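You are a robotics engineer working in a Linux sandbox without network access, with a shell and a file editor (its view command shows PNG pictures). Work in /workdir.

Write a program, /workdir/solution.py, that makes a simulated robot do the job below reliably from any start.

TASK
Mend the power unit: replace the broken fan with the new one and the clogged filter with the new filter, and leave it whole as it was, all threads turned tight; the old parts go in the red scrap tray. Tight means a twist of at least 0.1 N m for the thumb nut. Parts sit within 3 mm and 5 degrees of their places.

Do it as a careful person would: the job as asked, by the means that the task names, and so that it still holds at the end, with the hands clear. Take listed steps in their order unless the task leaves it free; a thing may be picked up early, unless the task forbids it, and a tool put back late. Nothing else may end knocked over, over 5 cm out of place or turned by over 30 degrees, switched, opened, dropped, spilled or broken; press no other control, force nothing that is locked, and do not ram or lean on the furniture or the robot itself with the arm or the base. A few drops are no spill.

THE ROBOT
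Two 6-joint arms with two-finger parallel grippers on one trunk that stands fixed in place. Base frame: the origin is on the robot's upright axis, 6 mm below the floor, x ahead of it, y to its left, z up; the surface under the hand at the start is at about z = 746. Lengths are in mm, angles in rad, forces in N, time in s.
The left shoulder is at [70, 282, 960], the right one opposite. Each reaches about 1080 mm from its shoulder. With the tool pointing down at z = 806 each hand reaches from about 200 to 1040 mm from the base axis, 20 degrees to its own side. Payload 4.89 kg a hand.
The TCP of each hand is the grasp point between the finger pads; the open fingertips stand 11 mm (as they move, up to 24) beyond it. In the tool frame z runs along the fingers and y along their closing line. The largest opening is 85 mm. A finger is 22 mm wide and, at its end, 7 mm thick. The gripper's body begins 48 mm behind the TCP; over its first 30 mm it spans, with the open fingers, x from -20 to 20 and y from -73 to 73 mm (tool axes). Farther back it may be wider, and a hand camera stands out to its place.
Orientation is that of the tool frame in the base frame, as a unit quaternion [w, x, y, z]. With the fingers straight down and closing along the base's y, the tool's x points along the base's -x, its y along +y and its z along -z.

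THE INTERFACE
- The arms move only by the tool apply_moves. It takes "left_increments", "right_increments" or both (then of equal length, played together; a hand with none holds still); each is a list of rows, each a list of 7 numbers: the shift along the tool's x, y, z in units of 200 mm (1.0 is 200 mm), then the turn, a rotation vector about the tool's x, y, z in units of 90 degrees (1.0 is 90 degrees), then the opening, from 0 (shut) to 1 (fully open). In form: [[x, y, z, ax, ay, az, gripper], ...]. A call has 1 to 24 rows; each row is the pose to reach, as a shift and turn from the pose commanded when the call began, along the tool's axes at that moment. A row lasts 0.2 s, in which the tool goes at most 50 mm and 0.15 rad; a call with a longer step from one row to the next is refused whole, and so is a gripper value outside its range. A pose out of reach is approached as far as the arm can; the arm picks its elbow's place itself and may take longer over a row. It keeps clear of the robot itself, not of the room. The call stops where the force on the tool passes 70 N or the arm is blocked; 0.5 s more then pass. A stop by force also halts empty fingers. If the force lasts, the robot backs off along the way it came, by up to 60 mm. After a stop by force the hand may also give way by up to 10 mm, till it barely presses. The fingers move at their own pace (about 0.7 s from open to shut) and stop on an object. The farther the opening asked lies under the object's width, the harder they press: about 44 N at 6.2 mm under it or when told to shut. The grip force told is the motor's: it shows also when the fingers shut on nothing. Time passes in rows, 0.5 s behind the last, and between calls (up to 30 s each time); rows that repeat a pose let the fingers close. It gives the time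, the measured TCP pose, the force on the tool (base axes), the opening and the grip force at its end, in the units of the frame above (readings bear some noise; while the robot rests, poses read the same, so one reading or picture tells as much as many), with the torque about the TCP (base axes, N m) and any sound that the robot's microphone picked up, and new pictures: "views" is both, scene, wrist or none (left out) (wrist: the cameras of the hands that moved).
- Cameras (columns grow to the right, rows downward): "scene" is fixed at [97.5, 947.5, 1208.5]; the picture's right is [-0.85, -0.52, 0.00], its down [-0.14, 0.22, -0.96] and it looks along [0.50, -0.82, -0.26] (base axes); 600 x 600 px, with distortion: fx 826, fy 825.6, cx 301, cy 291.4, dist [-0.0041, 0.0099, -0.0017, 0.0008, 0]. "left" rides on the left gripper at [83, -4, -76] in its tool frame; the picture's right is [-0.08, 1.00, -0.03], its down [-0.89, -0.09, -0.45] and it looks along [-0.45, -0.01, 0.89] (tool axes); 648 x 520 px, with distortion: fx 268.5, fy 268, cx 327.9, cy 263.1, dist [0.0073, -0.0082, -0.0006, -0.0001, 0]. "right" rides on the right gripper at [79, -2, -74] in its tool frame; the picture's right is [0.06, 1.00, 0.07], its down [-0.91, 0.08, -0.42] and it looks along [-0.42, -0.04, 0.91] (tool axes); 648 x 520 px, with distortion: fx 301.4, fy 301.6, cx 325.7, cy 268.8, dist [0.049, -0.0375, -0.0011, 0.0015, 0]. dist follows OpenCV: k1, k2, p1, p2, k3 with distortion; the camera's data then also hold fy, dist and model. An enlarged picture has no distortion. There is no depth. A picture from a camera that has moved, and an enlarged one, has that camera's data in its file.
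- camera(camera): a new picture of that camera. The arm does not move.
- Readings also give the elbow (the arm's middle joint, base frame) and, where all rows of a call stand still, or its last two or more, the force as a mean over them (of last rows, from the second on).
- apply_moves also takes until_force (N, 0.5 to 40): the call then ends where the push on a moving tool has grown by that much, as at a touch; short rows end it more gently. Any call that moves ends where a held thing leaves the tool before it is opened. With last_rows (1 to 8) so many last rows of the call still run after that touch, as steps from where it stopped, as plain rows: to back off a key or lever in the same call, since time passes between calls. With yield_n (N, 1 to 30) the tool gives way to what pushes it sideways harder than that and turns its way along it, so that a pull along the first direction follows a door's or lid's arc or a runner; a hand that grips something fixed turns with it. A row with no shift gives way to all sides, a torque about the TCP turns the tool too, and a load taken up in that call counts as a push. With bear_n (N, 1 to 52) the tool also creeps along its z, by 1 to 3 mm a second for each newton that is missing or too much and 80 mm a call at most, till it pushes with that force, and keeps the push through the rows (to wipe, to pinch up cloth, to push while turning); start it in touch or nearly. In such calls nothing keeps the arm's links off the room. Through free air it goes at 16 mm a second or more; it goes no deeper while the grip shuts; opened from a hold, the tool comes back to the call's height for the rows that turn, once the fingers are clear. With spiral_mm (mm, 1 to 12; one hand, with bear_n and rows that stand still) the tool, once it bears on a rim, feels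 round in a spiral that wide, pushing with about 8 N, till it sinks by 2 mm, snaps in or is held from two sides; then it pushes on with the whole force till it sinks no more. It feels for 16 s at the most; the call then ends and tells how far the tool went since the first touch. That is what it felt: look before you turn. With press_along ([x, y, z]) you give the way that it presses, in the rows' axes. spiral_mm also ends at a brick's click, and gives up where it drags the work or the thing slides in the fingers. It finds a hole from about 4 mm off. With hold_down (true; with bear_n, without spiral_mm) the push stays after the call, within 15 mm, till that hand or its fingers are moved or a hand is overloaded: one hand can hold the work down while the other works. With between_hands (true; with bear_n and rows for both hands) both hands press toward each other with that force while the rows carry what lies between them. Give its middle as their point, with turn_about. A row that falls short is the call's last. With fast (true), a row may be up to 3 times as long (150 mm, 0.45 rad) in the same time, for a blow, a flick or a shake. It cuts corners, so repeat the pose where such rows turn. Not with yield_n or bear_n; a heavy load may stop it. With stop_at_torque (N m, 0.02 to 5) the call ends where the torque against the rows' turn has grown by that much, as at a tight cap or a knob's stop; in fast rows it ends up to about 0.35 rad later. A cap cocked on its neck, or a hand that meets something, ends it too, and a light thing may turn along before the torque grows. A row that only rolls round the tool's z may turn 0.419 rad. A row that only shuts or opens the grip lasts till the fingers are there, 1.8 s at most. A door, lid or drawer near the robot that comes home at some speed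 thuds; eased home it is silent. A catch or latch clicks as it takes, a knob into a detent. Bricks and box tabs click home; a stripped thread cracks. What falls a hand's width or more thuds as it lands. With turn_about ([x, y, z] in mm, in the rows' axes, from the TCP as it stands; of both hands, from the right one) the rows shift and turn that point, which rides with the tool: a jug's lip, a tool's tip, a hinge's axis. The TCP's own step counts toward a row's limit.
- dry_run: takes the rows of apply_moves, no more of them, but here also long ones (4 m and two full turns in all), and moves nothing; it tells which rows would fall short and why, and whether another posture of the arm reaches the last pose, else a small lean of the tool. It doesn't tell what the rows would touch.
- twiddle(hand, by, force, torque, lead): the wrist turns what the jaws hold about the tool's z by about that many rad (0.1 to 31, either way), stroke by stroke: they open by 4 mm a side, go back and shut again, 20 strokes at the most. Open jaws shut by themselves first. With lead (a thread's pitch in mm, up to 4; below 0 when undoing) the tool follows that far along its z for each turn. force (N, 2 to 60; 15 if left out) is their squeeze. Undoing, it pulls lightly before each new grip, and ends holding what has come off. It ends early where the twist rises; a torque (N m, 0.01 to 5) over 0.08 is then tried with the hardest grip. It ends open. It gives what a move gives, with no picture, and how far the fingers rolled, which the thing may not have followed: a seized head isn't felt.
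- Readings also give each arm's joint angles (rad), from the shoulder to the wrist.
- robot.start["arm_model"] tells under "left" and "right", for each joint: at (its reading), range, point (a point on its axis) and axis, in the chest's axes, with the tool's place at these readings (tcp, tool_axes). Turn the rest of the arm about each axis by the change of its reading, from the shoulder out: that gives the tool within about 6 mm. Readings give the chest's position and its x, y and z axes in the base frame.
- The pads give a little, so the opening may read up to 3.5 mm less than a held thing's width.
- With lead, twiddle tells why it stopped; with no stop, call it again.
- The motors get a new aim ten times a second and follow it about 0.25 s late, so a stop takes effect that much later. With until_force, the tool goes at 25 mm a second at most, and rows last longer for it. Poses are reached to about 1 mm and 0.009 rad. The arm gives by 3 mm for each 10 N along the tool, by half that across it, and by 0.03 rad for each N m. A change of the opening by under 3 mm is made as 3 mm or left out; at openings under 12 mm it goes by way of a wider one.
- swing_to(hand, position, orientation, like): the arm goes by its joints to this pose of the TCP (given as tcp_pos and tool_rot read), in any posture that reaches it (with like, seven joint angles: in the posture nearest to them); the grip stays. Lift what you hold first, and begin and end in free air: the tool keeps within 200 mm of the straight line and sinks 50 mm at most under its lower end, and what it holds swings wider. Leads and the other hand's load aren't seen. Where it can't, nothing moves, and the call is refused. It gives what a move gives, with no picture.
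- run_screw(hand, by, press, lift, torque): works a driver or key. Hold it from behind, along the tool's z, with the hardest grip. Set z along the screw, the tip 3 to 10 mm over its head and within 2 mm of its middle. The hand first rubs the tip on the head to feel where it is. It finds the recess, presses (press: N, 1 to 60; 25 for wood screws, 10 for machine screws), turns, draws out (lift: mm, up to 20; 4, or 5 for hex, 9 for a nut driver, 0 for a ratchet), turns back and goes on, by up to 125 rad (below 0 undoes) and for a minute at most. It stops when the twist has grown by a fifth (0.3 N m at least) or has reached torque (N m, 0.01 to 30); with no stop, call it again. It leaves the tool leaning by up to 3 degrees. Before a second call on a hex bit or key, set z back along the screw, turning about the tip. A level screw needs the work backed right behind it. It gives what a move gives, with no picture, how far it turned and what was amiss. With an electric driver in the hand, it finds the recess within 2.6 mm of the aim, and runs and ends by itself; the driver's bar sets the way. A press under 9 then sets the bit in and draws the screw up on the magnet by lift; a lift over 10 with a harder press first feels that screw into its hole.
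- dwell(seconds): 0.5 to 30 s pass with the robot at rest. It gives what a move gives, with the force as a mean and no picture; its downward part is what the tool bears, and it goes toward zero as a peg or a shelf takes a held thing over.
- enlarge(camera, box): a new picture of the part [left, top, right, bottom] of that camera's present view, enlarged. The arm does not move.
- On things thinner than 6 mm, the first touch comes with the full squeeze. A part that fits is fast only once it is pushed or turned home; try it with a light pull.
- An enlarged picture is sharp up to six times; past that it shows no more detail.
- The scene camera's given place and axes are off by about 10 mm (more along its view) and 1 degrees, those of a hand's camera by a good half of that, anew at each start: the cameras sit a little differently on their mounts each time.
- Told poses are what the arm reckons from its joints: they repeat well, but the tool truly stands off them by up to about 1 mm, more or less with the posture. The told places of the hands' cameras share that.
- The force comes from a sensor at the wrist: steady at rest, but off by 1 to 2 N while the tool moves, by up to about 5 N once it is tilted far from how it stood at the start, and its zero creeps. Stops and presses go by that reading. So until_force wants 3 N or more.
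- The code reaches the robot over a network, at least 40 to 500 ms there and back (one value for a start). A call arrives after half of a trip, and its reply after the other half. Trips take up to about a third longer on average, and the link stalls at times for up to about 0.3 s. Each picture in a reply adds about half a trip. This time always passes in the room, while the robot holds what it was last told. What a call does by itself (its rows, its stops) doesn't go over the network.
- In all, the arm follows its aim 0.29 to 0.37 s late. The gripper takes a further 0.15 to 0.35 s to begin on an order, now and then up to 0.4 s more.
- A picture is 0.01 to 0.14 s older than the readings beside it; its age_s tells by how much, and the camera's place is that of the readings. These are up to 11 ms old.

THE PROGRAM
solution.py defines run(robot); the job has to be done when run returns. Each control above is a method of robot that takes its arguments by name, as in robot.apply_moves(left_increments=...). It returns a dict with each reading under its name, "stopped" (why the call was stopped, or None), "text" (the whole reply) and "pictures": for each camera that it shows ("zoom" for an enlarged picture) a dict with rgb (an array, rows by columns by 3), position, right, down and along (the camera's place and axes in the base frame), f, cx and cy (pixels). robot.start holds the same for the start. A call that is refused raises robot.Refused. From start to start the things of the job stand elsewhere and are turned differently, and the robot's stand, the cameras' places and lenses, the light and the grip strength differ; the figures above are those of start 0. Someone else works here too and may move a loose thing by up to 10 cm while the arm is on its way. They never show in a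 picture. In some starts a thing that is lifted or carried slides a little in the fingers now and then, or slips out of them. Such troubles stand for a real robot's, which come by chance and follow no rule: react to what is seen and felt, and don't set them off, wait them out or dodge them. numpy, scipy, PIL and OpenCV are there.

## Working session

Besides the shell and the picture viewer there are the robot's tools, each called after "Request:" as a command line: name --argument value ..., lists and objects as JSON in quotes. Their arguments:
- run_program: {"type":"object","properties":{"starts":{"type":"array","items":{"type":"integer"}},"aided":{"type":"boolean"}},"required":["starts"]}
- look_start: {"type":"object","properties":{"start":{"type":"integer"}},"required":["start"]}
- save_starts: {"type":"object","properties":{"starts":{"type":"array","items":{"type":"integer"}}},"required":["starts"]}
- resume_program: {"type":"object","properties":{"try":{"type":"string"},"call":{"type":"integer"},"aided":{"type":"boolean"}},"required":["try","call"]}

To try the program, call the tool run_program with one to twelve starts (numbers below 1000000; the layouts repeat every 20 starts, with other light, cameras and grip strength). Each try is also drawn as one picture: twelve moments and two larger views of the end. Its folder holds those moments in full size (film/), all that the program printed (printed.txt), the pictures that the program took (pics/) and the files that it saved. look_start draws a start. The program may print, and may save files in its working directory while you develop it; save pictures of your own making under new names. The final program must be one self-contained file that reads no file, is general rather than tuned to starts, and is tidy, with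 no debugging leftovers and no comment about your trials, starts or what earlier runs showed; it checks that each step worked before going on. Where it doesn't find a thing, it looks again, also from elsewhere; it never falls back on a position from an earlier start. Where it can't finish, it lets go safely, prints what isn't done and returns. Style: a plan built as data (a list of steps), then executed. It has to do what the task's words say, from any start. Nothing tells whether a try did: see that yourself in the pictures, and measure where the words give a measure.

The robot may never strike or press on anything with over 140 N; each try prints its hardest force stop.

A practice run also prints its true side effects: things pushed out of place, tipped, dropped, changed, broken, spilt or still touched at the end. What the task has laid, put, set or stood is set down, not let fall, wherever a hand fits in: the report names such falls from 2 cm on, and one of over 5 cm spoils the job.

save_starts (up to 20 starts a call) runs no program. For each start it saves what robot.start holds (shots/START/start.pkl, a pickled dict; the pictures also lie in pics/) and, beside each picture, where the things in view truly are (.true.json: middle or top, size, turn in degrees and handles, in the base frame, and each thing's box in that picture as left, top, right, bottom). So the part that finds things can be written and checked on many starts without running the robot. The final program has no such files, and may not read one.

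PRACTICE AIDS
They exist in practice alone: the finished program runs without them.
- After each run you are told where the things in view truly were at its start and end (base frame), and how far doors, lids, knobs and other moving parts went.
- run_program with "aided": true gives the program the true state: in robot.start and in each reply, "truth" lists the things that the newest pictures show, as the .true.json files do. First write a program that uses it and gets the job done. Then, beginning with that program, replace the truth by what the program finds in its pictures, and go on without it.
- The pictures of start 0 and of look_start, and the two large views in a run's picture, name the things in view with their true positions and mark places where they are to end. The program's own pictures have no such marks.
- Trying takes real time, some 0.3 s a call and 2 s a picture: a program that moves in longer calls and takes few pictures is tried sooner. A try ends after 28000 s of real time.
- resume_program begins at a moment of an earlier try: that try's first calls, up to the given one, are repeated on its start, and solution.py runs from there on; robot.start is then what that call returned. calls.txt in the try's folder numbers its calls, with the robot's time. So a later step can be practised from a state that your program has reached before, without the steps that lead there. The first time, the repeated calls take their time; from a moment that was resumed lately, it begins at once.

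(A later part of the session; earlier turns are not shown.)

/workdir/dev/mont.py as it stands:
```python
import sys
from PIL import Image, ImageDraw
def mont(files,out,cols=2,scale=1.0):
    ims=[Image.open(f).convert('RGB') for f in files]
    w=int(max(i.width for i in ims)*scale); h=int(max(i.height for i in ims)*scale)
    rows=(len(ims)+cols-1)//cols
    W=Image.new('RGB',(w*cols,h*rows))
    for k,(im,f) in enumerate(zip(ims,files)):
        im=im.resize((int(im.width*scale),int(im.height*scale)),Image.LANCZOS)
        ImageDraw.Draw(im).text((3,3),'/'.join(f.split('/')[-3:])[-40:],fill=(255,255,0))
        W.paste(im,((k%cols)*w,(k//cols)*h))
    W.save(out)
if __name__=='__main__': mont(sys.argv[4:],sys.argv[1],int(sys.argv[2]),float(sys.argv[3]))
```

```bash
cd /workdir/runs/016_start218 && sed -n 148,226p log.txt | cut -c1-260; ls fit_* | tail -20
```

```text
=== STEP put the clogged filter in the scrap tray
#134 t537 l _dplay<move<rise [ 522.8 -103.4  884.8] y-0.1 t0.4 F [ 0.2 -0.2 -0.3] w 84.8 0.0 
#135 t540 l _dplay<move<travel [757.9 144.3 998.3] y-0.1 t0.3 F [-0.1 -0.4  0.3] w 84.8 0.0 
   TRAY [719.2 143.5 736.8] y86.4 t0.0 [162.9 129.5]
#137 t543 l _dplay<move<travel [657.  -15.  883.2] y-24.1 t0.3 F [0.3 0.  0.5] w 84.8 0.0 
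   FIT #138 track_unit<visit_unit<reach_for [661.2  -4.1 736.8] y-114.3 t0.0 share 0.98 like 0.57
#139 t546 l _dplay<move<travel [661.7  -3.9 885.6] y-24.1 t0.3 F [ 0.2 -0.1  0.2] w 70.8 0.0 
#140 t547 l _dplay<move<creep [661.8  -3.8 879.7] y-24.1 t0.2 F [ 0.2 -0.1  0.3] w 70.8 0.0 
   FIT #141 recognise<measure<reach_for [661.6  -3.9 810.9] y-114.3 t0.1 share 0.93 like 0.39
   SEEN clogged filter [661.7  -3.9 814.6] [661.7  -3.9 810.8] y-114.3 t0.0 [([661.0, -4.0, 815.0], -114.0, 0)]
#142 t549 l _dplay<move<reach_for [661.4  -3.9 852.8] y-24.0 t0.2 F [0.3 0.2 0.5] w 58.8 0.1 
#143 t551 l _dplay<move<reach_for [661.7  -3.8 840.1] y-24.0 t0.2 F [ 0.1 -0.3  0.4] w 58.8 0.0 
#144 t552 l _dplay<move<reach_for [661.6  -3.7 834.3] y-24.1 t0.2 F [ 0.1 -0.4  1. ] w 58.8 0.0 
#145 t554 l _dplay<set_opening<close_on [661.5  -3.9 834.4] y-24.0 t0.4 F [-0.1 -0.3  1.1] w 47.2 24.7 
#146 t557 l _dplay<move<pick_up [661.5  -4.  862.8] y-24.0 t0.4 F [ 0.7 -0.5 -0.4] w 47.2 24.9 
   DROP clogged filter [661.5  -4.  884.9] y-24.0 t0.4
#147 t559 l _dplay<move<rise [661.4  -4.  884.9] y-24.0 t0.4 F [ 0.  -0.3  0.1] w 54.8 0.1 
#148 t560 l _dplay<move<rise [661.4  -4.  884.9] y-24.0 t0.4 F [ 0.1 -0.2  0.3] w 54.8 0.1 
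!!! put the clogged filter in the scrap tray: the clogged filter slipped out of the fingers
#149 t562 l _dplay<move<travel [ 612.5  -24.1 1036.5] y-0.1 t0.4 F [ 0.  -0.4  0.4] w 84.8 0.0 
   FIT #151 find_unit<recover [538.2 -32.4 740.7] y-89.8 t1.9 share 0.34 like 0.12
   FIT #152 find_unit<recover [661.7  -4.  736.1] y-114.2 t0.6 share 0.95 like 0.48
#153 t566 l _dplay<move<travel [655.8 -15.  884.3] y-24.2 t0.2 F [-0.4 -0.3  0.3] w 84.8 0.0 
   FIT #154 track_unit<visit_unit<recover [661.3  -4.1 736.8] y-114.4 t0.0 share 0.97 like 0.53
#155 t569 l _dplay<move<travel [ 542.2  -24.2 1037.3] y-0.2 t0.2 F [-0.2  0.1  0.1] w 84.8 0.0 
#157 t571 l _dplay<move<travel [758.2 145.  997.7] y-0.2 t0.3 F [ 0.1 -0.4  0.4] w 84.8 0.1 
   TRAY [719.  143.9 736.8] y86.4 t0.0 [163.1 129.5]
=== STEP put the clogged filter in the scrap tray
#159 t573 l _dplay<move<travel [758.9 143.5 996.7] y-0.2 t0.3 F [-0.2 -0.3  0.4] w 84.8 0.0 
   TRAY [719.3 143.7 736.8] y86.4 t0.0 [163.1 129.6]
#161 t576 l _dplay<move<travel [662.4  -4.9 996. ] y0.2 t0.1 F [0.3 0.1 0.5] w 84.8 0.0 
   FIT #163 recognise<find<located [ 523.3 -103.   736.5] y-0.2 t0.1 share 0.98 like 0.37
   NOT SEEN clogged filter [([663.0, -3.0, 833.0], -110.0, 12)]
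   FIT #164 recognise<find<located [674.3  90.2 737.3] y85.8 t14.5 share 0.34 like 0.02
   FIT #164 recognise<find<located [644.4  89.9 763.1] y-2.0 t67.8 share 0.50 like 0.07
   NOT SEEN clogged filter [([663.0, -3.0, 833.0], -110.0, 12)]
   FIT #165 recognise<find<located [666.1  -4.1 748.2] y67.7 t21.7 share 0.43 like 0.24
   FIT #165 recognise<find<located [646.    6.4 764.3] y-15.4 t65.8 share 0.46 like 0.31
   FIT #165 recognise<find<located [652.1  10.8 767.3] y-25.2 t88.8 share 0.54 like 0.40
   NOT SEEN clogged filter [([663.0, -3.0, 833.0], -110.0, 12)]
   FIT #166 recognise<find<located [663.8  -3.4 828.6] y70.8 t12.1 share 0.94 like 0.43
   SEEN clogged filter [663.5  -2.6 832.3] [663.8  -3.4 828.6] y70.8 t12.1 [([663.0, -3.0, 833.0], -110.0, 12)]
#167 t587 l _dplay<move<travel [657.8  10.3 895.6] y70.8 t11.9 F [0.4 0.4 1.5] w 70.8 0.1 
#168 t588 l _dplay<move<creep [658.    9.  895.7] y70.8 t11.9 F [0.8 0.7 1.7] w 70.8 0.0 
   FIT #169 recognise<measure<reach_for [663.5  -3.4 828.6] y70.8 t11.9 share 0.95 like 0.46
   SEEN clogged filter [663.2  -2.7 832.3] [663.5  -3.4 828.6] y70.8 t11.9 [([663.0, -3.0, 833.0], -110.0, 12)]
#170 t590 l _dplay<move<reach_for [658.6   4.5 870.8] y70.8 t11.9 F [0.5 1.  1.6] w 58.8 0.1 
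#171 t592 l _dplay<move<reach_for [661.8   1.9 856.7] y70.8 t11.9 F [0.4 0.4 1.8] w 58.8 0.2 
#172 t594 l _dplay<move<reach_for [660.6   0.9 850.9] y70.8 t11.9 F [0.7 0.7 1.2] w 58.8 0.0 
#173 t596 l _dplay<set_opening<close_on [661.4   0.7 851.7] y70.8 t12.0 F [0.1 1.  1.9] w 46.8 24.3 
#174 t597 l _dplay<move<pick_up [661.7   1.6 851.8] y70.8 t12.0 F [-0.1  4.2  1.1] w 46.8 24.4 stopped in row 3 (left hand): TOUCH
!!! put the clogged filter in the scrap tray: the clogged filter is caught on something
#175 t598 l _dplay<move<rise [660.6   1.1 884.6] y70.8 t12.0 F [  0.1   0.1 -11.4] w 46.8 24.5 
   DROP clogged filter [ 563.6  -19.8 1009.1] y12.9 t2.2
#176 t602 l _dplay<move<travel [ 542.9  -23.4 1037.6] y-0.1 t0.4 F [ 0.1 -0.1  0.4] w 54.8 0.0 heard: thud
#177 t603 l _dplay<move<travel [ 543.   -23.3 1037.5] y-0.1 t0.4 F [ 0.2 -0.3  0.3] w 54.8 0.1 
!!! put the clogged filter in the scrap tray: the clogged filter slipped out of the fingers
#178 t604 l _dplay<move<travel [ 612.1  -24.9 1036.8] y-0.1 t0.5 F [-0.7  0.   0.6] w 85.2 0.0 
   FIT #180 find_unit<recover [555.3  11.5 740.8] y-164.6 t7.3 share 0.98 like 0.45
#181 t609 l _dplay<move<travel [544.8   8.7 884.5] y-74.4 t0.2 F [ 0.4 -0.2  1. ] w 85.2 0.1 
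   FIT #182 track_unit<visit_unit<recover [563.4  11.3 736.8] y-162.7 t0.0 share 0.40 like 0.38
!!! put the clogged filter in the scrap tray: the power unit isn't where it was
#183 t613 l _dplay<move<travel [ 493.1    5.3 1036.9] y-0.1 t0.1 F [-0.1 -0.2 -0.1] w 85.2 0.1 
   FIT #185 find_unit<recover [556.   11.3 741.4] y-164.7 t7.3 share 0.95 like 0.46
#186 t617 l _dplay<move<travel [545.4   8.5 884.8] y-74.6 t0.3 F [-0.7 -0.3  1.1] w 85.2 0.0 
   FIT #187 track_unit<visit_unit<recover [563.1  11.1 736.8] y-162.8 t0.0 share 0.41 like 0.38
!!! put the clogged filter in the scrap tray: the power unit isn't where it was
#188 t621 l _dplay<move<travel [ 494.4    6.  1037.1] y-0.2 t0.2 F [ 0.1  0.2 -0.3] w 85.2 0.0 
   FIT #190 find_unit<recover [555.8  11.7 741.8] y-164.6 t7.2 share 0.93 like 0.46
#191 t625 l _dplay<move<travel [543.7   8.5 884.4] y-74.3 t0.4 F [-0.4 -0.1  0.6] w 85.2 0.0 
   FIT #192 track_unit<visit_unit<recover [562.6  11.6 736.8] y-162.1 t0.0 share 0.37 like 0.38
!!! put the clogged filter in the scrap tray: the power unit isn't where it was
#193 t629 l _dplay<move<travel [ 493.9    6.5 1036.7] y-0.2 t0.3 F [ 0.4 -0.2  0.1] w 85.2 0.2 
   FIT #195 find_unit<recover [555.8  11.9 741.6] y-164.6 t7.1 share 0.94 like 0.47
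#196 t633 l _dplay<move<travel [544.3   8.5 885.3] y-74.6 t0.3 F [ 0.  -0.1  0.6] w 85.2 0.1 
   FIT #197 track_unit<visit_unit<recover [563.1  11.1 736.8] y-162.7 t0.0 share 0.38 like 0.39
!!! put the clogged filter in the scrap tray: the power unit isn't where it was
#198 t638 l _dplay<move<travel [ 478.1  480.6 1049.9] y0.0 t0.7 F [ 0.2 -0.6  0.5] w 85.2 0.2 
!!! Not done: put the clogged filter in the scrap tray; put the broken fan in the scrap tray; fit the new fan; fit the new filter; fit the fan guard; screw on the far thumb nut; screw on the near thumb nut; have the power unit where it stood; see that the clog
fit_0127.jpg
fit_0133.jpg
fit_0138.jpg
fit_0141.jpg
fit_0151.jpg
fit_0152.jpg
fit_0154.jpg
fit_0163.jpg
fit_0164.jpg
fit_0165.jpg
fit_0166.jpg
fit_0169.jpg
fit_0180.jpg
fit_0182.jpg
fit_0185.jpg
fit_0187.jpg
fit_0190.jpg
fit_0192.jpg
fit_0195.jpg
fit_0197.jpg
```

```bash
cd /workdir/runs/016_start218 && python3 ../../dev/mont.py /tmp/m.png 2 1 fit_0166.jpg fit_0169.jpg fit_0154.jpg fit_0180.jpg
```

```text
(no output)
```

View /tmp/m.png

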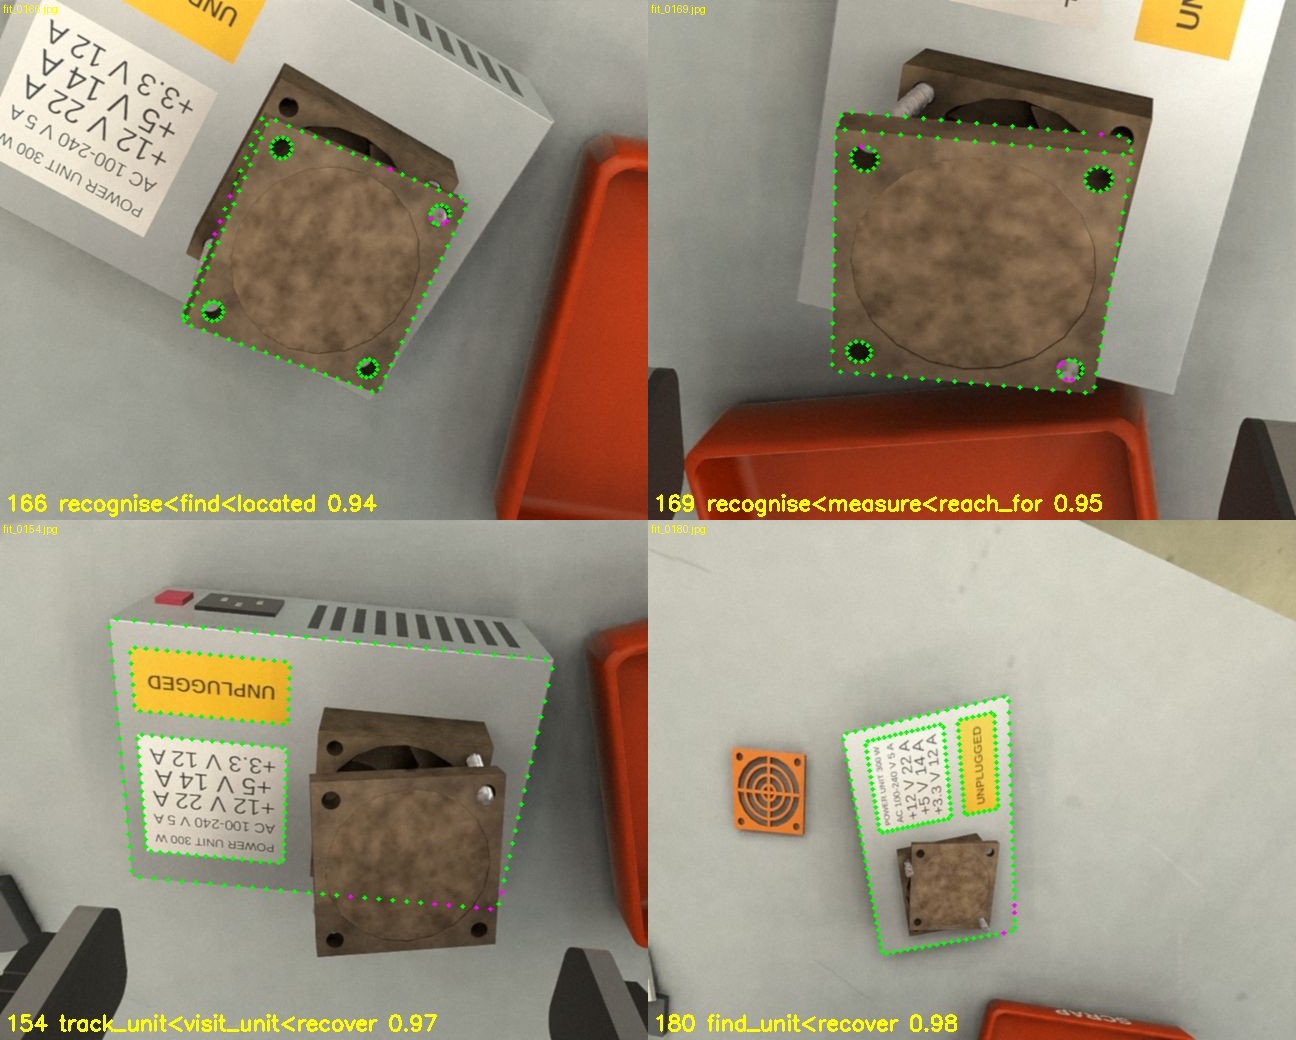

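```bash
cd /workdir/runs/016_start213 && grep -n -E '!!!|DROP|=== STEP' log.txt | cut -c1-150 | tail -32
```

```text
177:=== STEP take off the fan guard
200:=== STEP put the clogged filter in the scrap tray
216:   DROP clogged filter [648.1 124.4 895. ] y-19.6 t0.1
219:!!! put the clogged filter in the scrap tray: the clogged filter slipped out of the fingers
229:=== STEP put the clogged filter in the scrap tray
258:=== STEP put the broken fan in the scrap tray
286:=== STEP fit the new fan
298:   DROP new fan [ 661.8 -171.4  895. ] y-9.9 t0.1
301:!!! fit the new fan: the new fan slipped out of the fingers
311:=== STEP fit the new fan
365:=== STEP fit the new filter
389:=== STEP fit the fan guard
413:=== STEP screw on the far thumb nut
424:!!! screw on the far thumb nut: the far thumb nut slipped out of the fingers
433:=== STEP screw on the far thumb nut
470:!!! screw on the far thumb nut: the far thumb nut slipped out of the fingers
478:=== STEP screw on the far thumb nut
570:=== STEP screw on the near thumb nut
645:!!! screw on the near thumb nut: the near thumb nut slipped out of the fingers
653:=== STEP screw on the near thumb nut
698:!!! screw on the near thumb nut: the near thumb nut isn't where it was
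710:=== STEP screw on the near thumb nut
722:!!! screw on the near thumb nut: the near thumb nut isn't where it was
732:=== STEP screw on the near thumb nut
767:!!! screw on the near thumb nut: the near thumb nut isn't where it was
778:=== STEP screw on the near thumb nut
803:!!! screw on the near thumb nut: the near thumb nut isn't where it was
814:=== STEP screw on the near thumb nut
872:!!! screw on the near thumb nut: the near thumb nut isn't where it was
884:=== STEP screw on the near thumb nut
896:!!! screw on the near thumb nut: the near thumb nut isn't where it was
900:!!! Not done: screw on the near thumb nut; have the power unit where it stood; see that the clogged filter is still in the scrap tray; see that th
```

```bash
cd /workdir/runs/016_start217 && grep -n -E '!!!|DROP|=== STEP' log.txt | cut -c1-150 | tail -22
```

```text
1:=== STEP look over the bench
55:=== STEP have the power unit within reach
56:=== STEP take off the near thumb nut
70:   DROP near thumb nut [710.  -10.6 895.8] y171.1 t0.3
73:!!! take off the near thumb nut: the near thumb nut slipped out of the fingers
82:=== STEP take off the near thumb nut
108:!!! take off the near thumb nut: the near thumb nut isn't where it was
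117:=== STEP take off the near thumb nut
144:!!! take off the near thumb nut: the near thumb nut isn't where it was
153:=== STEP take off the near thumb nut
179:!!! take off the near thumb nut: the near thumb nut isn't where it was
188:=== STEP take off the near thumb nut
215:!!! take off the near thumb nut: the near thumb nut isn't where it was
224:=== STEP take off the near thumb nut
250:!!! take off the near thumb nut: the near thumb nut isn't where it was
259:=== STEP take off the near thumb nut
286:!!! take off the near thumb nut: the near thumb nut isn't where it was
288:!!! Not done: take off the near thumb nut; take off the far thumb nut; take off the fan guard; put the clogged filter in the scrap tray; put the b
```

```bash
cd /workdir/runs/016_start212 && grep -n -E '!!!|DROP|=== STEP' log.txt | cut -c1-150 | tail -22
```

```text
102:   DROP far thumb nut [451.2 101.3 796.9] y-0.0 t1.0
105:!!! take off the far thumb nut: the far thumb nut slipped out of the fingers
117:=== STEP take off the far thumb nut
121:=== STEP take off the fan guard
132:   DROP fan guard [574.9  51.8 872.6] y-11.5 t0.2
135:!!! take off the fan guard: the fan guard slipped out of the fingers
145:=== STEP take off the fan guard
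175:=== STEP put the clogged filter in the scrap tray
191:!!! put the clogged filter in the scrap tray: the clogged filter slipped out of the fingers
199:=== STEP put the clogged filter in the scrap tray
215:!!! put the clogged filter in the scrap tray: something is in the way of the fingers at the clogged filter
225:=== STEP put the clogged filter in the scrap tray
235:!!! put the clogged filter in the scrap tray: something is in the way of the fingers at the clogged filter
246:=== STEP put the clogged filter in the scrap tray
257:!!! put the clogged filter in the scrap tray: the fingers missed the clogged filter
268:=== STEP put the clogged filter in the scrap tray
286:!!! put the clogged filter in the scrap tray: the fingers missed the clogged filter
297:=== STEP put the clogged filter in the scrap tray
319:!!! put the clogged filter in the scrap tray: the clogged filter slipped out of the fingers
329:=== STEP put the clogged filter in the scrap tray
336:!!! put the clogged filter in the scrap tray: no hand can get at the clogged filter
338:!!! Not done: put the clogged filter in the scrap tray; put the broken fan in the scrap tray; fit the new fan; fit the new filter; fit the fan gua
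```

```bash
cd /workdir/runs/016_start213 && sed -n '570,722p' log.txt | grep -v -E 'move<travel|move<rise|TRAY|find_unit|visit_unit' | cut -c1-230 | sed 's/_dplay<//'
```

```text
=== STEP screw on the near thumb nut
#506 t1410 l move<creep [560.1  40.8 810.5] y7.1 t14.2 F [-0.4  0.4  1.8] w 38.8 0.2 
   FIT #507 recognise<measure<reach_for [575.4  51.3 748.1] y-76.9 t89.6 share 1.00 like 0.52
   SEEN near thumb nut [577.1  43.8 747.3] [576.2  51.3 747.3] y-76.9 t89.6 [([577.0, 44.0, 747.0], 7.0, 90), ([666.0, 44.0, 843.0], -77.0, 0)]
#508 t1411 l move<reach_for [564.4  42.6 794.5] y7.2 t14.4 F [-0.2  0.1  1.2] w 26.8 0.0 
#509 t1414 l move<reach_for [569.7  43.4 771.8] y7.3 t14.3 F [-0.5  0.2  1.6] w 26.8 0.0 
#510 t1415 l move<reach_for [571.3  42.7 767.6] y7.2 t14.4 F [-0.3  0.2  1.8] w 26.8 0.0 
#511 t1417 l set_opening<close_on [571.2  42.7 767.6] y7.2 t14.4 F [-0.5  0.1  1.7] w 15.2 23.8 
#512 t1419 l move<pick_up [571.2  43.  779.2] y7.2 t14.4 F [-0.7 -0.1  0.7] w 15.2 23.8 
#515 t1427 l move<creep [516.4 -18.6 806.9] y-35.9 t13.4 F [-0.4  0.6  1.4] w 15.2 24.3 
   LOAD #516 near thumb nut in tool [-1.16, 7.6, 21.13] axis [  0.4 -57.3] share 1.00 mid [521.2 -22.1 786.6] [([521.0, -22.0, 787.0], -36.0, 90), ([666.0, 44.0, 843.0], -77.0, 0)]
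#517 t1429 l move<creep [515.7 -17.7 798. ] y-35.9 t13.4 F [-0.3  0.3  1.9] w 15.2 24.5 
#518 t1430 l move<set_down [516.3 -18.6 773.7] y-35.9 t13.3 F [-0.4  0.4  1.3] w 15.2 24.7 
#519 t1433 l move<set_down [515.8 -17.8 767.6] y-35.9 t13.4 F [-0.3  0.5  2.4] w 15.2 24.1 stopped in row 8 (left hand): TOUCH
#520 t1435 l set_opening<let_go [515.8 -17.8 767.6] y-35.9 t13.4 F [-0.6  0.3  1.6] w 24.9 0.1 
#521 t1437 l move<back_off [507.1 -11.2 811.4] y-35.9 t13.4 F [-0.4  0.1  1.2] w 24.9 0.1 
   FIT #522 recognise<measure<set_down [524.2 -14.3 748. ] y-120.2 t90.1 share 1.00 like 0.52
   SEEN near thumb nut [520.3 -20.9 747.3] [524.7 -14.8 747.3] y-120.2 t90.1 [([520.0, -21.0, 747.0], -36.0, 90), ([666.0, 44.0, 843.0], -77.0, 0)]
#525 t1447 l move<creep [520.1 -20.3 810.6] y54.4 t0.1 F [-0.3  1.   2.2] w 39.5 0.0 
   FIT #526 recognise<measure<reach_for [523.8 -15.3 748.5] y-120.7 t90.0 share 1.00 like 0.54
   SEEN near thumb nut [519.9 -21.  747.3] [524.3 -14.8 747.3] y-120.7 t90.0 [([520.0, -21.0, 747.0], -36.0, 90), ([666.0, 44.0, 843.0], -77.0, 0)]
#527 t1448 l move<reach_for [520.  -20.4 793. ] y54.4 t0.1 F [-0.7  1.   2. ] w 27.6 0.0 
#528 t1451 l move<reach_for [519.7 -21.9 770.2] y54.4 t0.1 F [-0.9  0.6  1.9] w 27.6 0.0 
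#529 t1452 l move<reach_for [520.1 -20.6 765.1] y54.4 t0.1 F [-0.8  0.9  2.1] w 27.6 0.0 
#530 t1454 l set_opening<close_on [520.1 -20.6 765.2] y54.4 t0.1 F [-0.7  1.1  1.9] w 14.8 22.9 
#531 t1456 l move<pick_up [520.1 -20.6 776.9] y54.4 t0.1 F [-0.8  0.9  1.3] w 14.8 22.8 
#534 t1465 l move<creep [521.  -23.2 805.1] y0.3 t5.4 F [-1.   0.8  2.3] w 14.8 22.8 
   LOAD #535 near thumb nut in tool [-7.71, -0.04, 17.84] axis [57.3  0.6] share 1.00 mid [521.1 -21.5 787.3] [([521.0, -22.0, 787.0], -90.0, 90), ([666.0, 44.0, 843.0], -77.0, 0)]
#536 t1466 l move<creep [521.  -23.2 795. ] y0.3 t5.4 F [-1.2  1.   2.1] w 14.8 23.0 
#537 t1468 l move<set_down [520.2 -23.6 771.1] y0.2 t5.4 F [-0.9  1.   2.1] w 14.8 23.4 
#538 t1470 l move<set_down [520.7 -23.4 765.2] y0.3 t5.4 F [-1.1  1.   2.7] w 14.8 22.8 stopped in row 8 (left hand): TOUCH
#539 t1472 l set_opening<let_go [520.7 -23.4 765.2] y0.3 t5.4 F [-1.   0.9  2.3] w 25.3 0.1 
#540 t1474 l move<back_off [520.6 -27.3 810.1] y0.3 t5.4 F [-0.9  1.1  1.6] w 25.3 0.1 
   FIT #541 recognise<measure<set_down [527.1 -20.6 748.9] y-179.9 t90.2 share 1.00 like 0.60
   SEEN near thumb nut [520.4 -20.6 747.3] [528.  -20.6 747.3] y-179.9 t90.2 [([520.0, -21.0, 747.0], -90.0, 90), ([666.0, 44.0, 843.0], -77.0, 0)]
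#544 t1482 l move<creep [486.1 -20.7 806.5] y-0.1 t30.4 F [-0.2 -0.8  0.5] w 40.1 0.1 
   FIT #545 recognise<measure<reach_for [527.1 -20.8 747.8] y-178.3 t89.8 share 0.97 like 0.71
   SEEN near thumb nut [520.4 -20.9 747.3] [527.9 -20.8 747.3] y-178.3 t89.8 [([520.0, -21.0, 747.0], -90.0, 90), ([666.0, 44.0, 843.0], -77.0, 0)]
#546 t1484 l move<reach_for [492.2 -21.8 796.3] y0.5 t29.9 F [-0.7 -0.6  1.2] w 27.9 0.1 
#547 t1487 l move<reach_for [506.3 -20.7 772. ] y-0.0 t29.9 F [-0.5 -0.4  0.5] w 27.9 0.1 
#548 t1488 l move<reach_for [508.7 -20.6 767.7] y-0.0 t29.9 F [-0.1 -0.3  0.9] w 27.9 0.1 
#549 t1490 l set_opening<close_on [508.7 -20.7 767.3] y-0.1 t29.7 F [-0.3 -0.5  0.4] w 14.8 22.0 
#550 t1492 l move<pick_up [508.7 -20.9 778.8] y-0.1 t29.7 F [-0.2 -0.6  0.3] w 14.8 22.0 
#553 t1504 l move<creep [521.  -41.7 798.8] y-90.5 t60.3 F [-1.3  1.6  2.7] w 14.8 22.3 
   LOAD #554 near thumb nut in tool [-7.88, 0.05, 26.83] axis [49.7  0.3] share 0.90 mid [521.3 -22.3 786.2] [([521.0, -22.0, 787.0], -112.0, 0), ([666.0, 44.0, 843.0], -77.0, 0)]
#555 t1505 l move<creep [520.6 -40.8 789.9] y-90.3 t59.9 F [-1.5  1.7  2.6] w 14.8 21.7 
#556 t1507 l move<set_down [520.8 -40.7 765.1] y-90.3 t59.9 F [-1.6  2.   2.6] w 14.8 22.1 
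#557 t1509 l move<set_down [520.1 -41.5 761.5] y-90.3 t60.0 F [-1.5  2.1  3.4] w 14.8 21.8 stopped in row 6 (left hand): TOUCH
#558 t1511 l set_opening<let_go [520.1 -41.5 761.5] y-90.3 t60.0 F [-1.4  1.7  3.1] w 25.3 0.0 
#559 t1513 l move<back_off [519.2 -80.3 783.7] y-90.4 t59.9 F [-1.5  2.3  3. ] w 25.3 0.0 
   FIT #560 recognise<measure<set_down [520.3 -22.8 740.7] y90.9 t0.3 share 1.00 like 0.71
   SEEN near thumb nut [520.3 -22.  747. ] [520.3 -22.  739.4] y89.6 t0.0 [([520.0, -22.0, 747.0], -113.0, 0), ([666.0, 44.0, 843.0], -77.0, 0)]
#563 t1524 l move<creep [520.6 -22.3 810.8] y-0.1 t0.3 F [-0.6  1.1  2.2] w 40.5 0.1 
   FIT #564 recognise<measure<reach_for [520.1 -21.6 741.2] y87.8 t0.2 share 1.00 like 0.67
   SEEN near thumb nut [521.  -21.7 747. ] [521.  -21.7 739.4] y90.7 t0.0 [([520.0, -22.0, 747.0], -113.0, 0), ([666.0, 44.0, 843.0], -77.0, 0)]
#565 t1526 l move<reach_for [521.3 -21.3 794.1] y-0.1 t0.6 F [-0.3  1.   2. ] w 28.3 0.0 
#566 t1528 l move<reach_for [520.9 -21.7 771.6] y-0.5 t0.5 F [-0.2  1.1  2.2] w 28.3 0.1 
#567 t1530 l move<reach_for [520.6 -21.8 766.5] y-0.5 t0.3 F [-0.7  0.9  2.2] w 28.3 0.1 
#568 t1532 l set_opening<close_on [520.7 -21.7 766.4] y-0.5 t0.3 F [-0.6  0.5  2. ] w 14.8 22.5 
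#569 t1533 l move<pick_up [521.3 -22.3 778.4] y-0.5 t0.3 F [-0.5  1.1  1.6] w 14.8 22.7 
!!! screw on the near thumb nut: the near thumb nut slipped out of the fingers
=== STEP screw on the near thumb nut
   FIT #583 recognise<find<located [664.4  44.4 837.1] y-2.0 t0.5 share 0.94 like 0.64
   NOT SEEN near thumb nut [([580.0, -26.0, 748.0], -159.0, 47), ([666.0, 44.0, 843.0], -77.0, 0)]
   FIT #584 recognise<find<located [670.3  23.1 740.7] y0.7 t23.6 share 0.38 like 0.25
   FIT #584 recognise<find<located [694.   28.5 746.5] y55.5 t87.5 share 0.41 like 0.34
   NOT SEEN near thumb nut [([580.0, -26.0, 748.0], -159.0, 47), ([666.0, 44.0, 843.0], -77.0, 0)]
   FIT #585 recognise<find<located [586.  -22.6 740.4] y159.4 t13.0 share 0.49 like 0.44
   FIT #585 recognise<find<located [575.9 -17.5 748.2] y-59.7 t85.1 share 0.58 like 0.35
   NOT SEEN near thumb nut [([580.0, -26.0, 748.0], -159.0, 47), ([666.0, 44.0, 843.0], -77.0, 0)]
   FIT #586 recognise<find<located [726.4  94.9 742.4] y-119.6 t10.7 share 0.32 like 0.35
   FIT #586 recognise<find<located [710.9  83.5 752.3] y95.5 t88.2 share 0.56 like 0.38
   NOT SEEN near thumb nut [([580.0, -26.0, 748.0], -159.0, 47), ([666.0, 44.0, 843.0], -77.0, 0)]
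   FIT #590 recognise<find<located [665.5  43.1 835.9] y-0.2 t0.2 share 0.94 like 0.68
   NOT SEEN near thumb nut [([580.0, -26.0, 748.0], -159.0, 47), ([666.0, 44.0, 843.0], -77.0, 0)]
   FIT #591 recognise<find<located [578.6 -28.6 744.4] y78.9 t13.1 share 0.61 like 0.33
   FIT #591 recognise<find<located [586.  -32.2 754.6] y142.1 t91.8 share 0.82 like 0.37
   SEEN near thumb nut [581.7 -24.9 747.4] [587.7 -29.5 747.6] y142.1 t91.8 [([580.0, -26.0, 748.0], -159.0, 47), ([666.0, 44.0, 843.0], -77.0, 0)]
#593 t1570 r move<creep [571.4 -39.1 809.9] y52.0 t14.3 F [-0.4 -0.8 -0.2] w 39.1 0.1 
   FIT #594 recognise<measure<reach_for [586.4 -30.4 747.9] y140.8 t90.8 share 0.97 like 0.50
   SEEN near thumb nut [580.7 -25.4 747.3] [586.7 -30.  747.4] y140.8 t90.8 [([580.0, -26.0, 748.0], -159.0, 47), ([666.0, 44.0, 843.0], -77.0, 0)]
#595 t1572 r move<reach_for [573.1 -36.2 794.8] y52.4 t14.3 F [ 0.3  0.  -0.2] w 27.2 0.1 
#596 t1574 r move<reach_for [577.1 -31.6 771.5] y52.4 t14.2 F [-0.8  0.2 -0.9] w 27.2 0.0 
#597 t1576 r move<reach_for [576.7 -30.8 767.6] y52.3 t14.3 F [-0.2 -0.2 -0.5] w 27.2 0.0 
#598 t1578 r set_opening<close_on [576.7 -30.9 767.6] y52.3 t14.2 F [-0.1 -0.4 -0.3] w 14.8 22.5 
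#599 t1580 r move<pick_up [577.1 -30.4 779. ] y52.3 t14.2 F [-0.2  0.5 -1.2] w 14.8 22.4 
#602 t1588 r move<creep [505.3  32.2 807.6] y36.3 t14.3 F [ 0.1  0.3 -0.5] w 14.8 22.0 
   LOAD #603 near thumb nut in tool [-1.48, -8.6, 21.16] axis [-0.8 57.3] share 0.88 mid [511.   36.  787.2] [([510.0, 36.0, 789.0], -174.0, 47), ([666.0, 44.0, 843.0], -77.0, 0)]
#604 t1589 r move<creep [505.   32.4 797.9] y37.0 t14.1 F [-0.1 -0.4 -0.3] w 14.8 22.6 
#605 t1591 r move<set_down [505.2  32.5 773.1] y36.9 t14.1 F [-0.3  0.  -0.8] w 14.8 22.5 
#606 t1593 r move<set_down [505.8  33.  767.5] y37.0 t14.1 F [0.4 0.2 0.3] w 14.8 22.6 stopped in row 8 (right hand): TOUCH
#607 t1595 r set_opening<let_go [505.8  33.  767.5] y37.0 t14.1 F [ 0.3  0.1 -0.5] w 25.3 0.1 
#608 t1597 r move<back_off [497.6  25.6 811. ] y37.0 t14.2 F [-0.4  0.3 -1.2] w 25.3 0.1 
   FIT #609 recognise<measure<set_down [511.9  28.8 752. ] y128.0 t90.6 share 0.86 like 0.46
   SEEN near thumb nut [510.6  37.2 747.3] [515.3  31.2 747.3] y128.0 t90.6 [([510.0, 37.0, 748.0], -174.0, 47), ([666.0, 44.0, 843.0], -77.0, 0)]
#612 t1607 r move<creep [489.8  64.4 806.3] y-52.1 t30.4 F [ 0.9 -0.4 -1.1] w 40.5 0.0 
   FIT #613 recognise<measure<reach_for [517.1  27.7 748.1] y128.0 t90.7 share 0.62 like 0.29
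   NOT SEEN near thumb nut [([510.0, 37.0, 748.0], -174.0, 47), ([666.0, 44.0, 843.0], -77.0, 0)]
!!! screw on the near thumb nut: the near thumb nut isn't where it was
#614 t1609 r set_opening<let_go [489.8  64.4 806.2] y-52.1 t30.4 F [ 0.9 -0.5 -0.8] w 50.4 0.0 
#615 t1611 r move<back_off [475.4  81.9 845. ] y-52.1 t30.4 F [ 0.8 -0.7 -1.8] w 50.4 0.1 
=== STEP screw on the near thumb nut
   FIT #629 recognise<find<located [507.6  35.2 746.7] y41.2 t17.7 share 0.50 like 0.38
   FIT #629 recognise<find<located [510.5  30.3 758.6] y115.4 t100.6 share 0.60 like 0.36
   NOT SEEN near thumb nut [([510.0, 37.0, 748.0], -174.0, 47), ([666.0, 44.0, 843.0], -77.0, 0)]
   FIT #630 recognise<find<located [711.   40.1 800.9] y41.2 t20.9 share 0.56 like 0.19
   FIT #630 recognise<find<located [711.3  48.5 808.2] y-106.0 t81.9 share 0.75 like 0.26
   SEEN near thumb nut [709.1  41.3 809.3] [711.3  48.5 808.2] y-106.0 t81.9 [([510.0, 37.0, 748.0], -174.0, 47), ([666.0, 44.0, 843.0], -77.0, 0)]
#632 t1646 l move<creep [728.   29.9 868.9] y-31.8 t25.8 F [-1.1  2.6  3.2] w 43.1 0.1 
   FIT #633 recognise<measure<reach_for [729.8  58.  808.2] y-106.0 t81.9 share 0.00 like 0.03
   NOT SEEN near thumb nut [([510.0, 37.0, 748.0], -174.0, 47), ([666.0, 44.0, 843.0], -77.0, 0)]
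!!! screw on the near thumb nut: the near thumb nut isn't where it was
```

```bash
cd /workdir/runs/016_start213 && python3 ../../dev/mont.py /tmp/m.png 3 0.7 fit_0585.jpg fit_0591.jpg fit_0594.jpg fit_0603.jpg fit_0609.jpg fit_0613.jpg fit_0629.jpg fit_0630.jpg fit_0545.jpg
```

```text
(no output)
```

View /tmp/m.png

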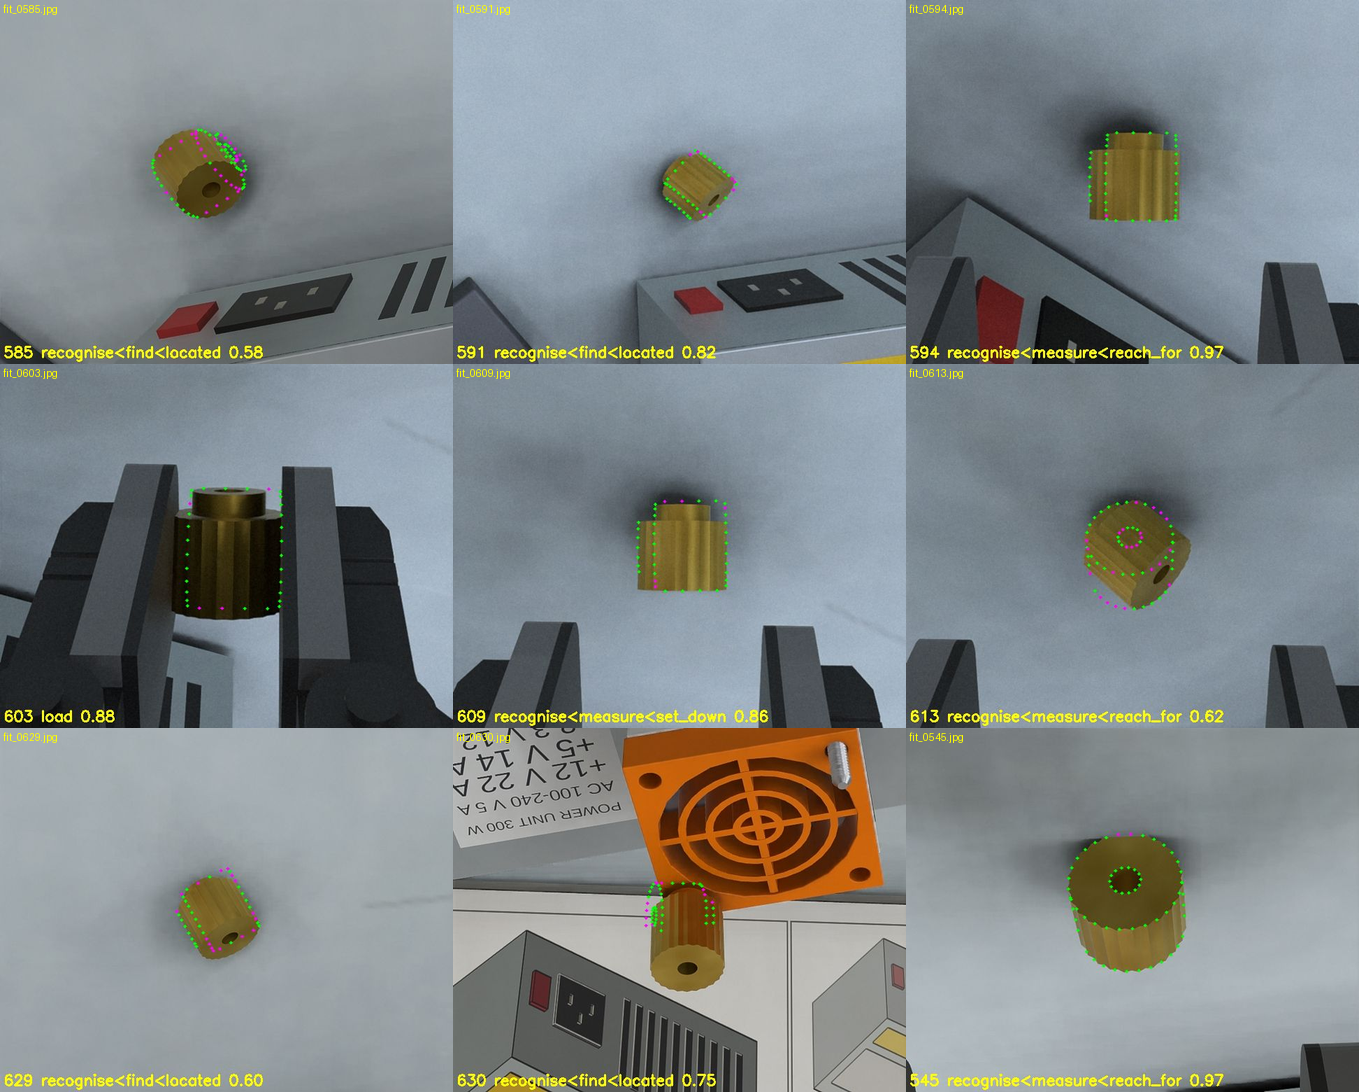

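```bash
cd /workdir; cd /workdir/runs/016_start217 && sed -n '56,110p' log.txt | grep -v -E 'move<rise|TRAY|find_unit|visit_unit' | cut -c1-200 | sed 's/_dplay<//'
```

```text
=== STEP take off the near thumb nut
#54 t117 r move<travel [725.6 -44.6 896. ] y-9.2 t0.3 F [ 0.1 -0.4 -0.3] w 85.1 0.0 
#56 t120 r move<travel [711.6 -11.4 908.3] y-9.2 t0.3 F [ 0.4 -0.1  0.2] w 39.2 0.1 
#57 t121 r move<creep [710.7 -11.4 908.6] y-9.2 t0.3 F [ 0.5 -0.3  0.5] w 39.2 0.2 
   FIT #58 recognise<measure<reach_for [710.7 -10.9 837.4] y-101.4 t0.2 share 1.00 like 0.59
   SEEN near thumb nut [711.1 -11.  844. ] [711.1 -11.  836.7] y-101.4 t0.0 [([711.0, -11.0, 845.0], -99.0, 0), ([743.0, -56.0, 845.0], -99.0, 0)]
#59 t123 r move<reach_for [711.3 -11.1 890.4] y-9.2 t0.3 F [ 1.1 -0.1  0.3] w 27.4 0.0 
#60 t126 r move<reach_for [711.8 -11.  868.8] y-9.2 t0.3 F [ 0.5 -1.1  0.2] w 27.4 0.0 
#61 t128 r move<reach_for [710.4 -10.9 864.5] y-9.2 t0.3 F [ 0.3 -0.4  0.4] w 27.4 0.1 
#62 t195 r twiddle<unscrew<pick_up [711.  -10.9 866.3] y171.3 t0.6 F [ 0.3 -0.3  0.5] w 24.4 0.2 fingers rolled: -15.708 | strokes: 6
#63 t270 r twiddle<unscrew<pick_up [711.  -10.8 869.2] y170.9 t0.7 F [-0.4  0.3  0.3] w 24.4 0.1 fingers rolled: -15.708 | strokes: 6
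#64 t329 r twiddle<unscrew<pick_up [710.  -10.6 876.5] y171.1 t0.3 F [0.  0.1 0. ] w 15.5 42.2 fingers rolled: -12.566 | strokes: 5 | stopped: it has come off its thread and is still held
#65 t331 r move<pick_up [710.  -10.6 879.4] y171.1 t0.3 F [ 0.5  0.3 -0.1] w 15.5 22.0 
   DROP near thumb nut [710.  -10.6 895.8] y171.1 t0.3
!!! take off the near thumb nut: the near thumb nut slipped out of the fingers
#68 t340 r move<travel [ 683.7  -56.  1044.3] y-0.1 t0.3 F [ 0.7  0.1 -0.1] w 85.1 0.0 
#71 t343 r move<travel [724.8 -44.6 895.9] y-8.9 t0.2 F [ 0.5 -0.8 -0.1] w 85.1 0.0 
#73 t347 r move<travel [ 612.6  -56.9 1044.8] y0.2 t0.3 F [ 0.4 -0.4  0.6] w 85.1 0.1 
#75 t351 r move<travel [ 480.  -479.8 1053.2] y0.2 t0.4 F [ 0.6 -0.1  0.2] w 85.1 0.1 
#76 t354 l move<travel [ 731.9  171.5 1004.4] y-0.1 t0.2 F [ 0.   0.1 -1.2] w 85.1 0.0 
=== STEP take off the near thumb nut
#78 t357 l move<travel [709.9 -11.  936. ] y-0.1 t0.2 F [ 0.3  0.5 -0.4] w 85.1 0.0 
   FIT #80 recognise<find<located [735.5 -61.2 756.9] y79.7 t8.6 share 0.51 like 0.26
   FIT #80 recognise<find<located [761.3 -58.  753. ] y-100.6 t85.0 share 0.57 like 0.40
   NOT SEEN near thumb nut [([713.0, -8.0, 850.0], -98.0, 38), ([743.0, -56.0, 845.0], -99.0, 0)]
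   FIT #81 recognise<find<located [805.9 -14.1 745.2] y-155.2 t15.1 share 0.51 like 0.37
   FIT #81 recognise<find<located [775.9 -23.  759.5] y-98.4 t92.2 share 0.64 like 0.32
   NOT SEEN near thumb nut [([713.0, -8.0, 850.0], -98.0, 38), ([743.0, -56.0, 845.0], -99.0, 0)]
   FIT #82 recognise<find<located [742.7 -55.1 839.4] y-1.0 t0.9 share 0.98 like 0.62
   NOT SEEN near thumb nut [([713.0, -8.0, 850.0], -98.0, 38), ([743.0, -56.0, 845.0], -99.0, 0)]
   FIT #83 recognise<find<located [766.9 -60.8 812.6] y-161.1 t18.6 share 0.70 like 0.40
   NOT SEEN near thumb nut [([713.0, -8.0, 850.0], -98.0, 38), ([743.0, -56.0, 845.0], -99.0, 0)]
#84 t367 l move<travel [ 479.8  480.  1053.2] y-0.1 t0.2 F [ 0.8  0.2 -0.8] w 85.1 0.1 
#85 t370 r move<travel [ 674.1 -226.8  933.3] y0.2 t0.2 F [0.  0.  0.1] w 85.1 0.1 
   FIT #87 recognise<find<located [741.9 -56.1 837.7] y-0.5 t0.1 share 0.98 like 0.66
   NOT SEEN near thumb nut [([713.0, -8.0, 850.0], -98.0, 38), ([743.0, -56.0, 845.0], -99.0, 0)]
   FIT #88 recognise<find<located [775.8 -20.4 804.4] y-159.7 t11.7 share 0.48 like 0.44
   FIT #88 recognise<find<located [761.  -15.9 810.8] y-40.5 t89.4 share 0.65 like 0.35
   NOT SEEN near thumb nut [([713.0, -8.0, 850.0], -98.0, 38), ([743.0, -56.0, 845.0], -99.0, 0)]
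   FIT #89 recognise<find<located [704.3 -29.6 850.5] y122.0 t17.0 share 0.55 like 0.20
   FIT #89 recognise<find<located [703.4  -9.2 854.6] y-23.4 t96.6 share 0.88 like 0.44
   SEEN near thumb nut [716.3  -0.5 844.7] [710.    3.  845.5] y-23.4 t96.6 [([713.0, -8.0, 850.0], -98.0, 38), ([743.0, -56.0, 845.0], -99.0, 0)]
#90 t388 r move<travel [716.7  -1.2 905.7] y-44.9 t0.1 F [ 0.3 -0.6  0.1] w 43.3 0.1 
#91 t389 r move<creep [716.9  -0.3 908. ] y-44.9 t0.2 F [ 0.7 -0.1  0. ] w 43.3 0.0 
   FIT #92 recognise<measure<reach_for [706.7  -3.5 849.8] y-21.7 t98.2 share 0.46 like 0.21
   NOT SEEN near thumb nut [([713.0, -8.0, 850.0], -98.0, 38), ([743.0, -56.0, 845.0], -99.0, 0)]
!!! take off the near thumb nut: the near thumb nut isn't where it was
#93 t392 r move<travel [ 682.1  -56.  1043.8] y-0.1 t0.3 F [0. 0. 0.] w 85.1 0.0 
```

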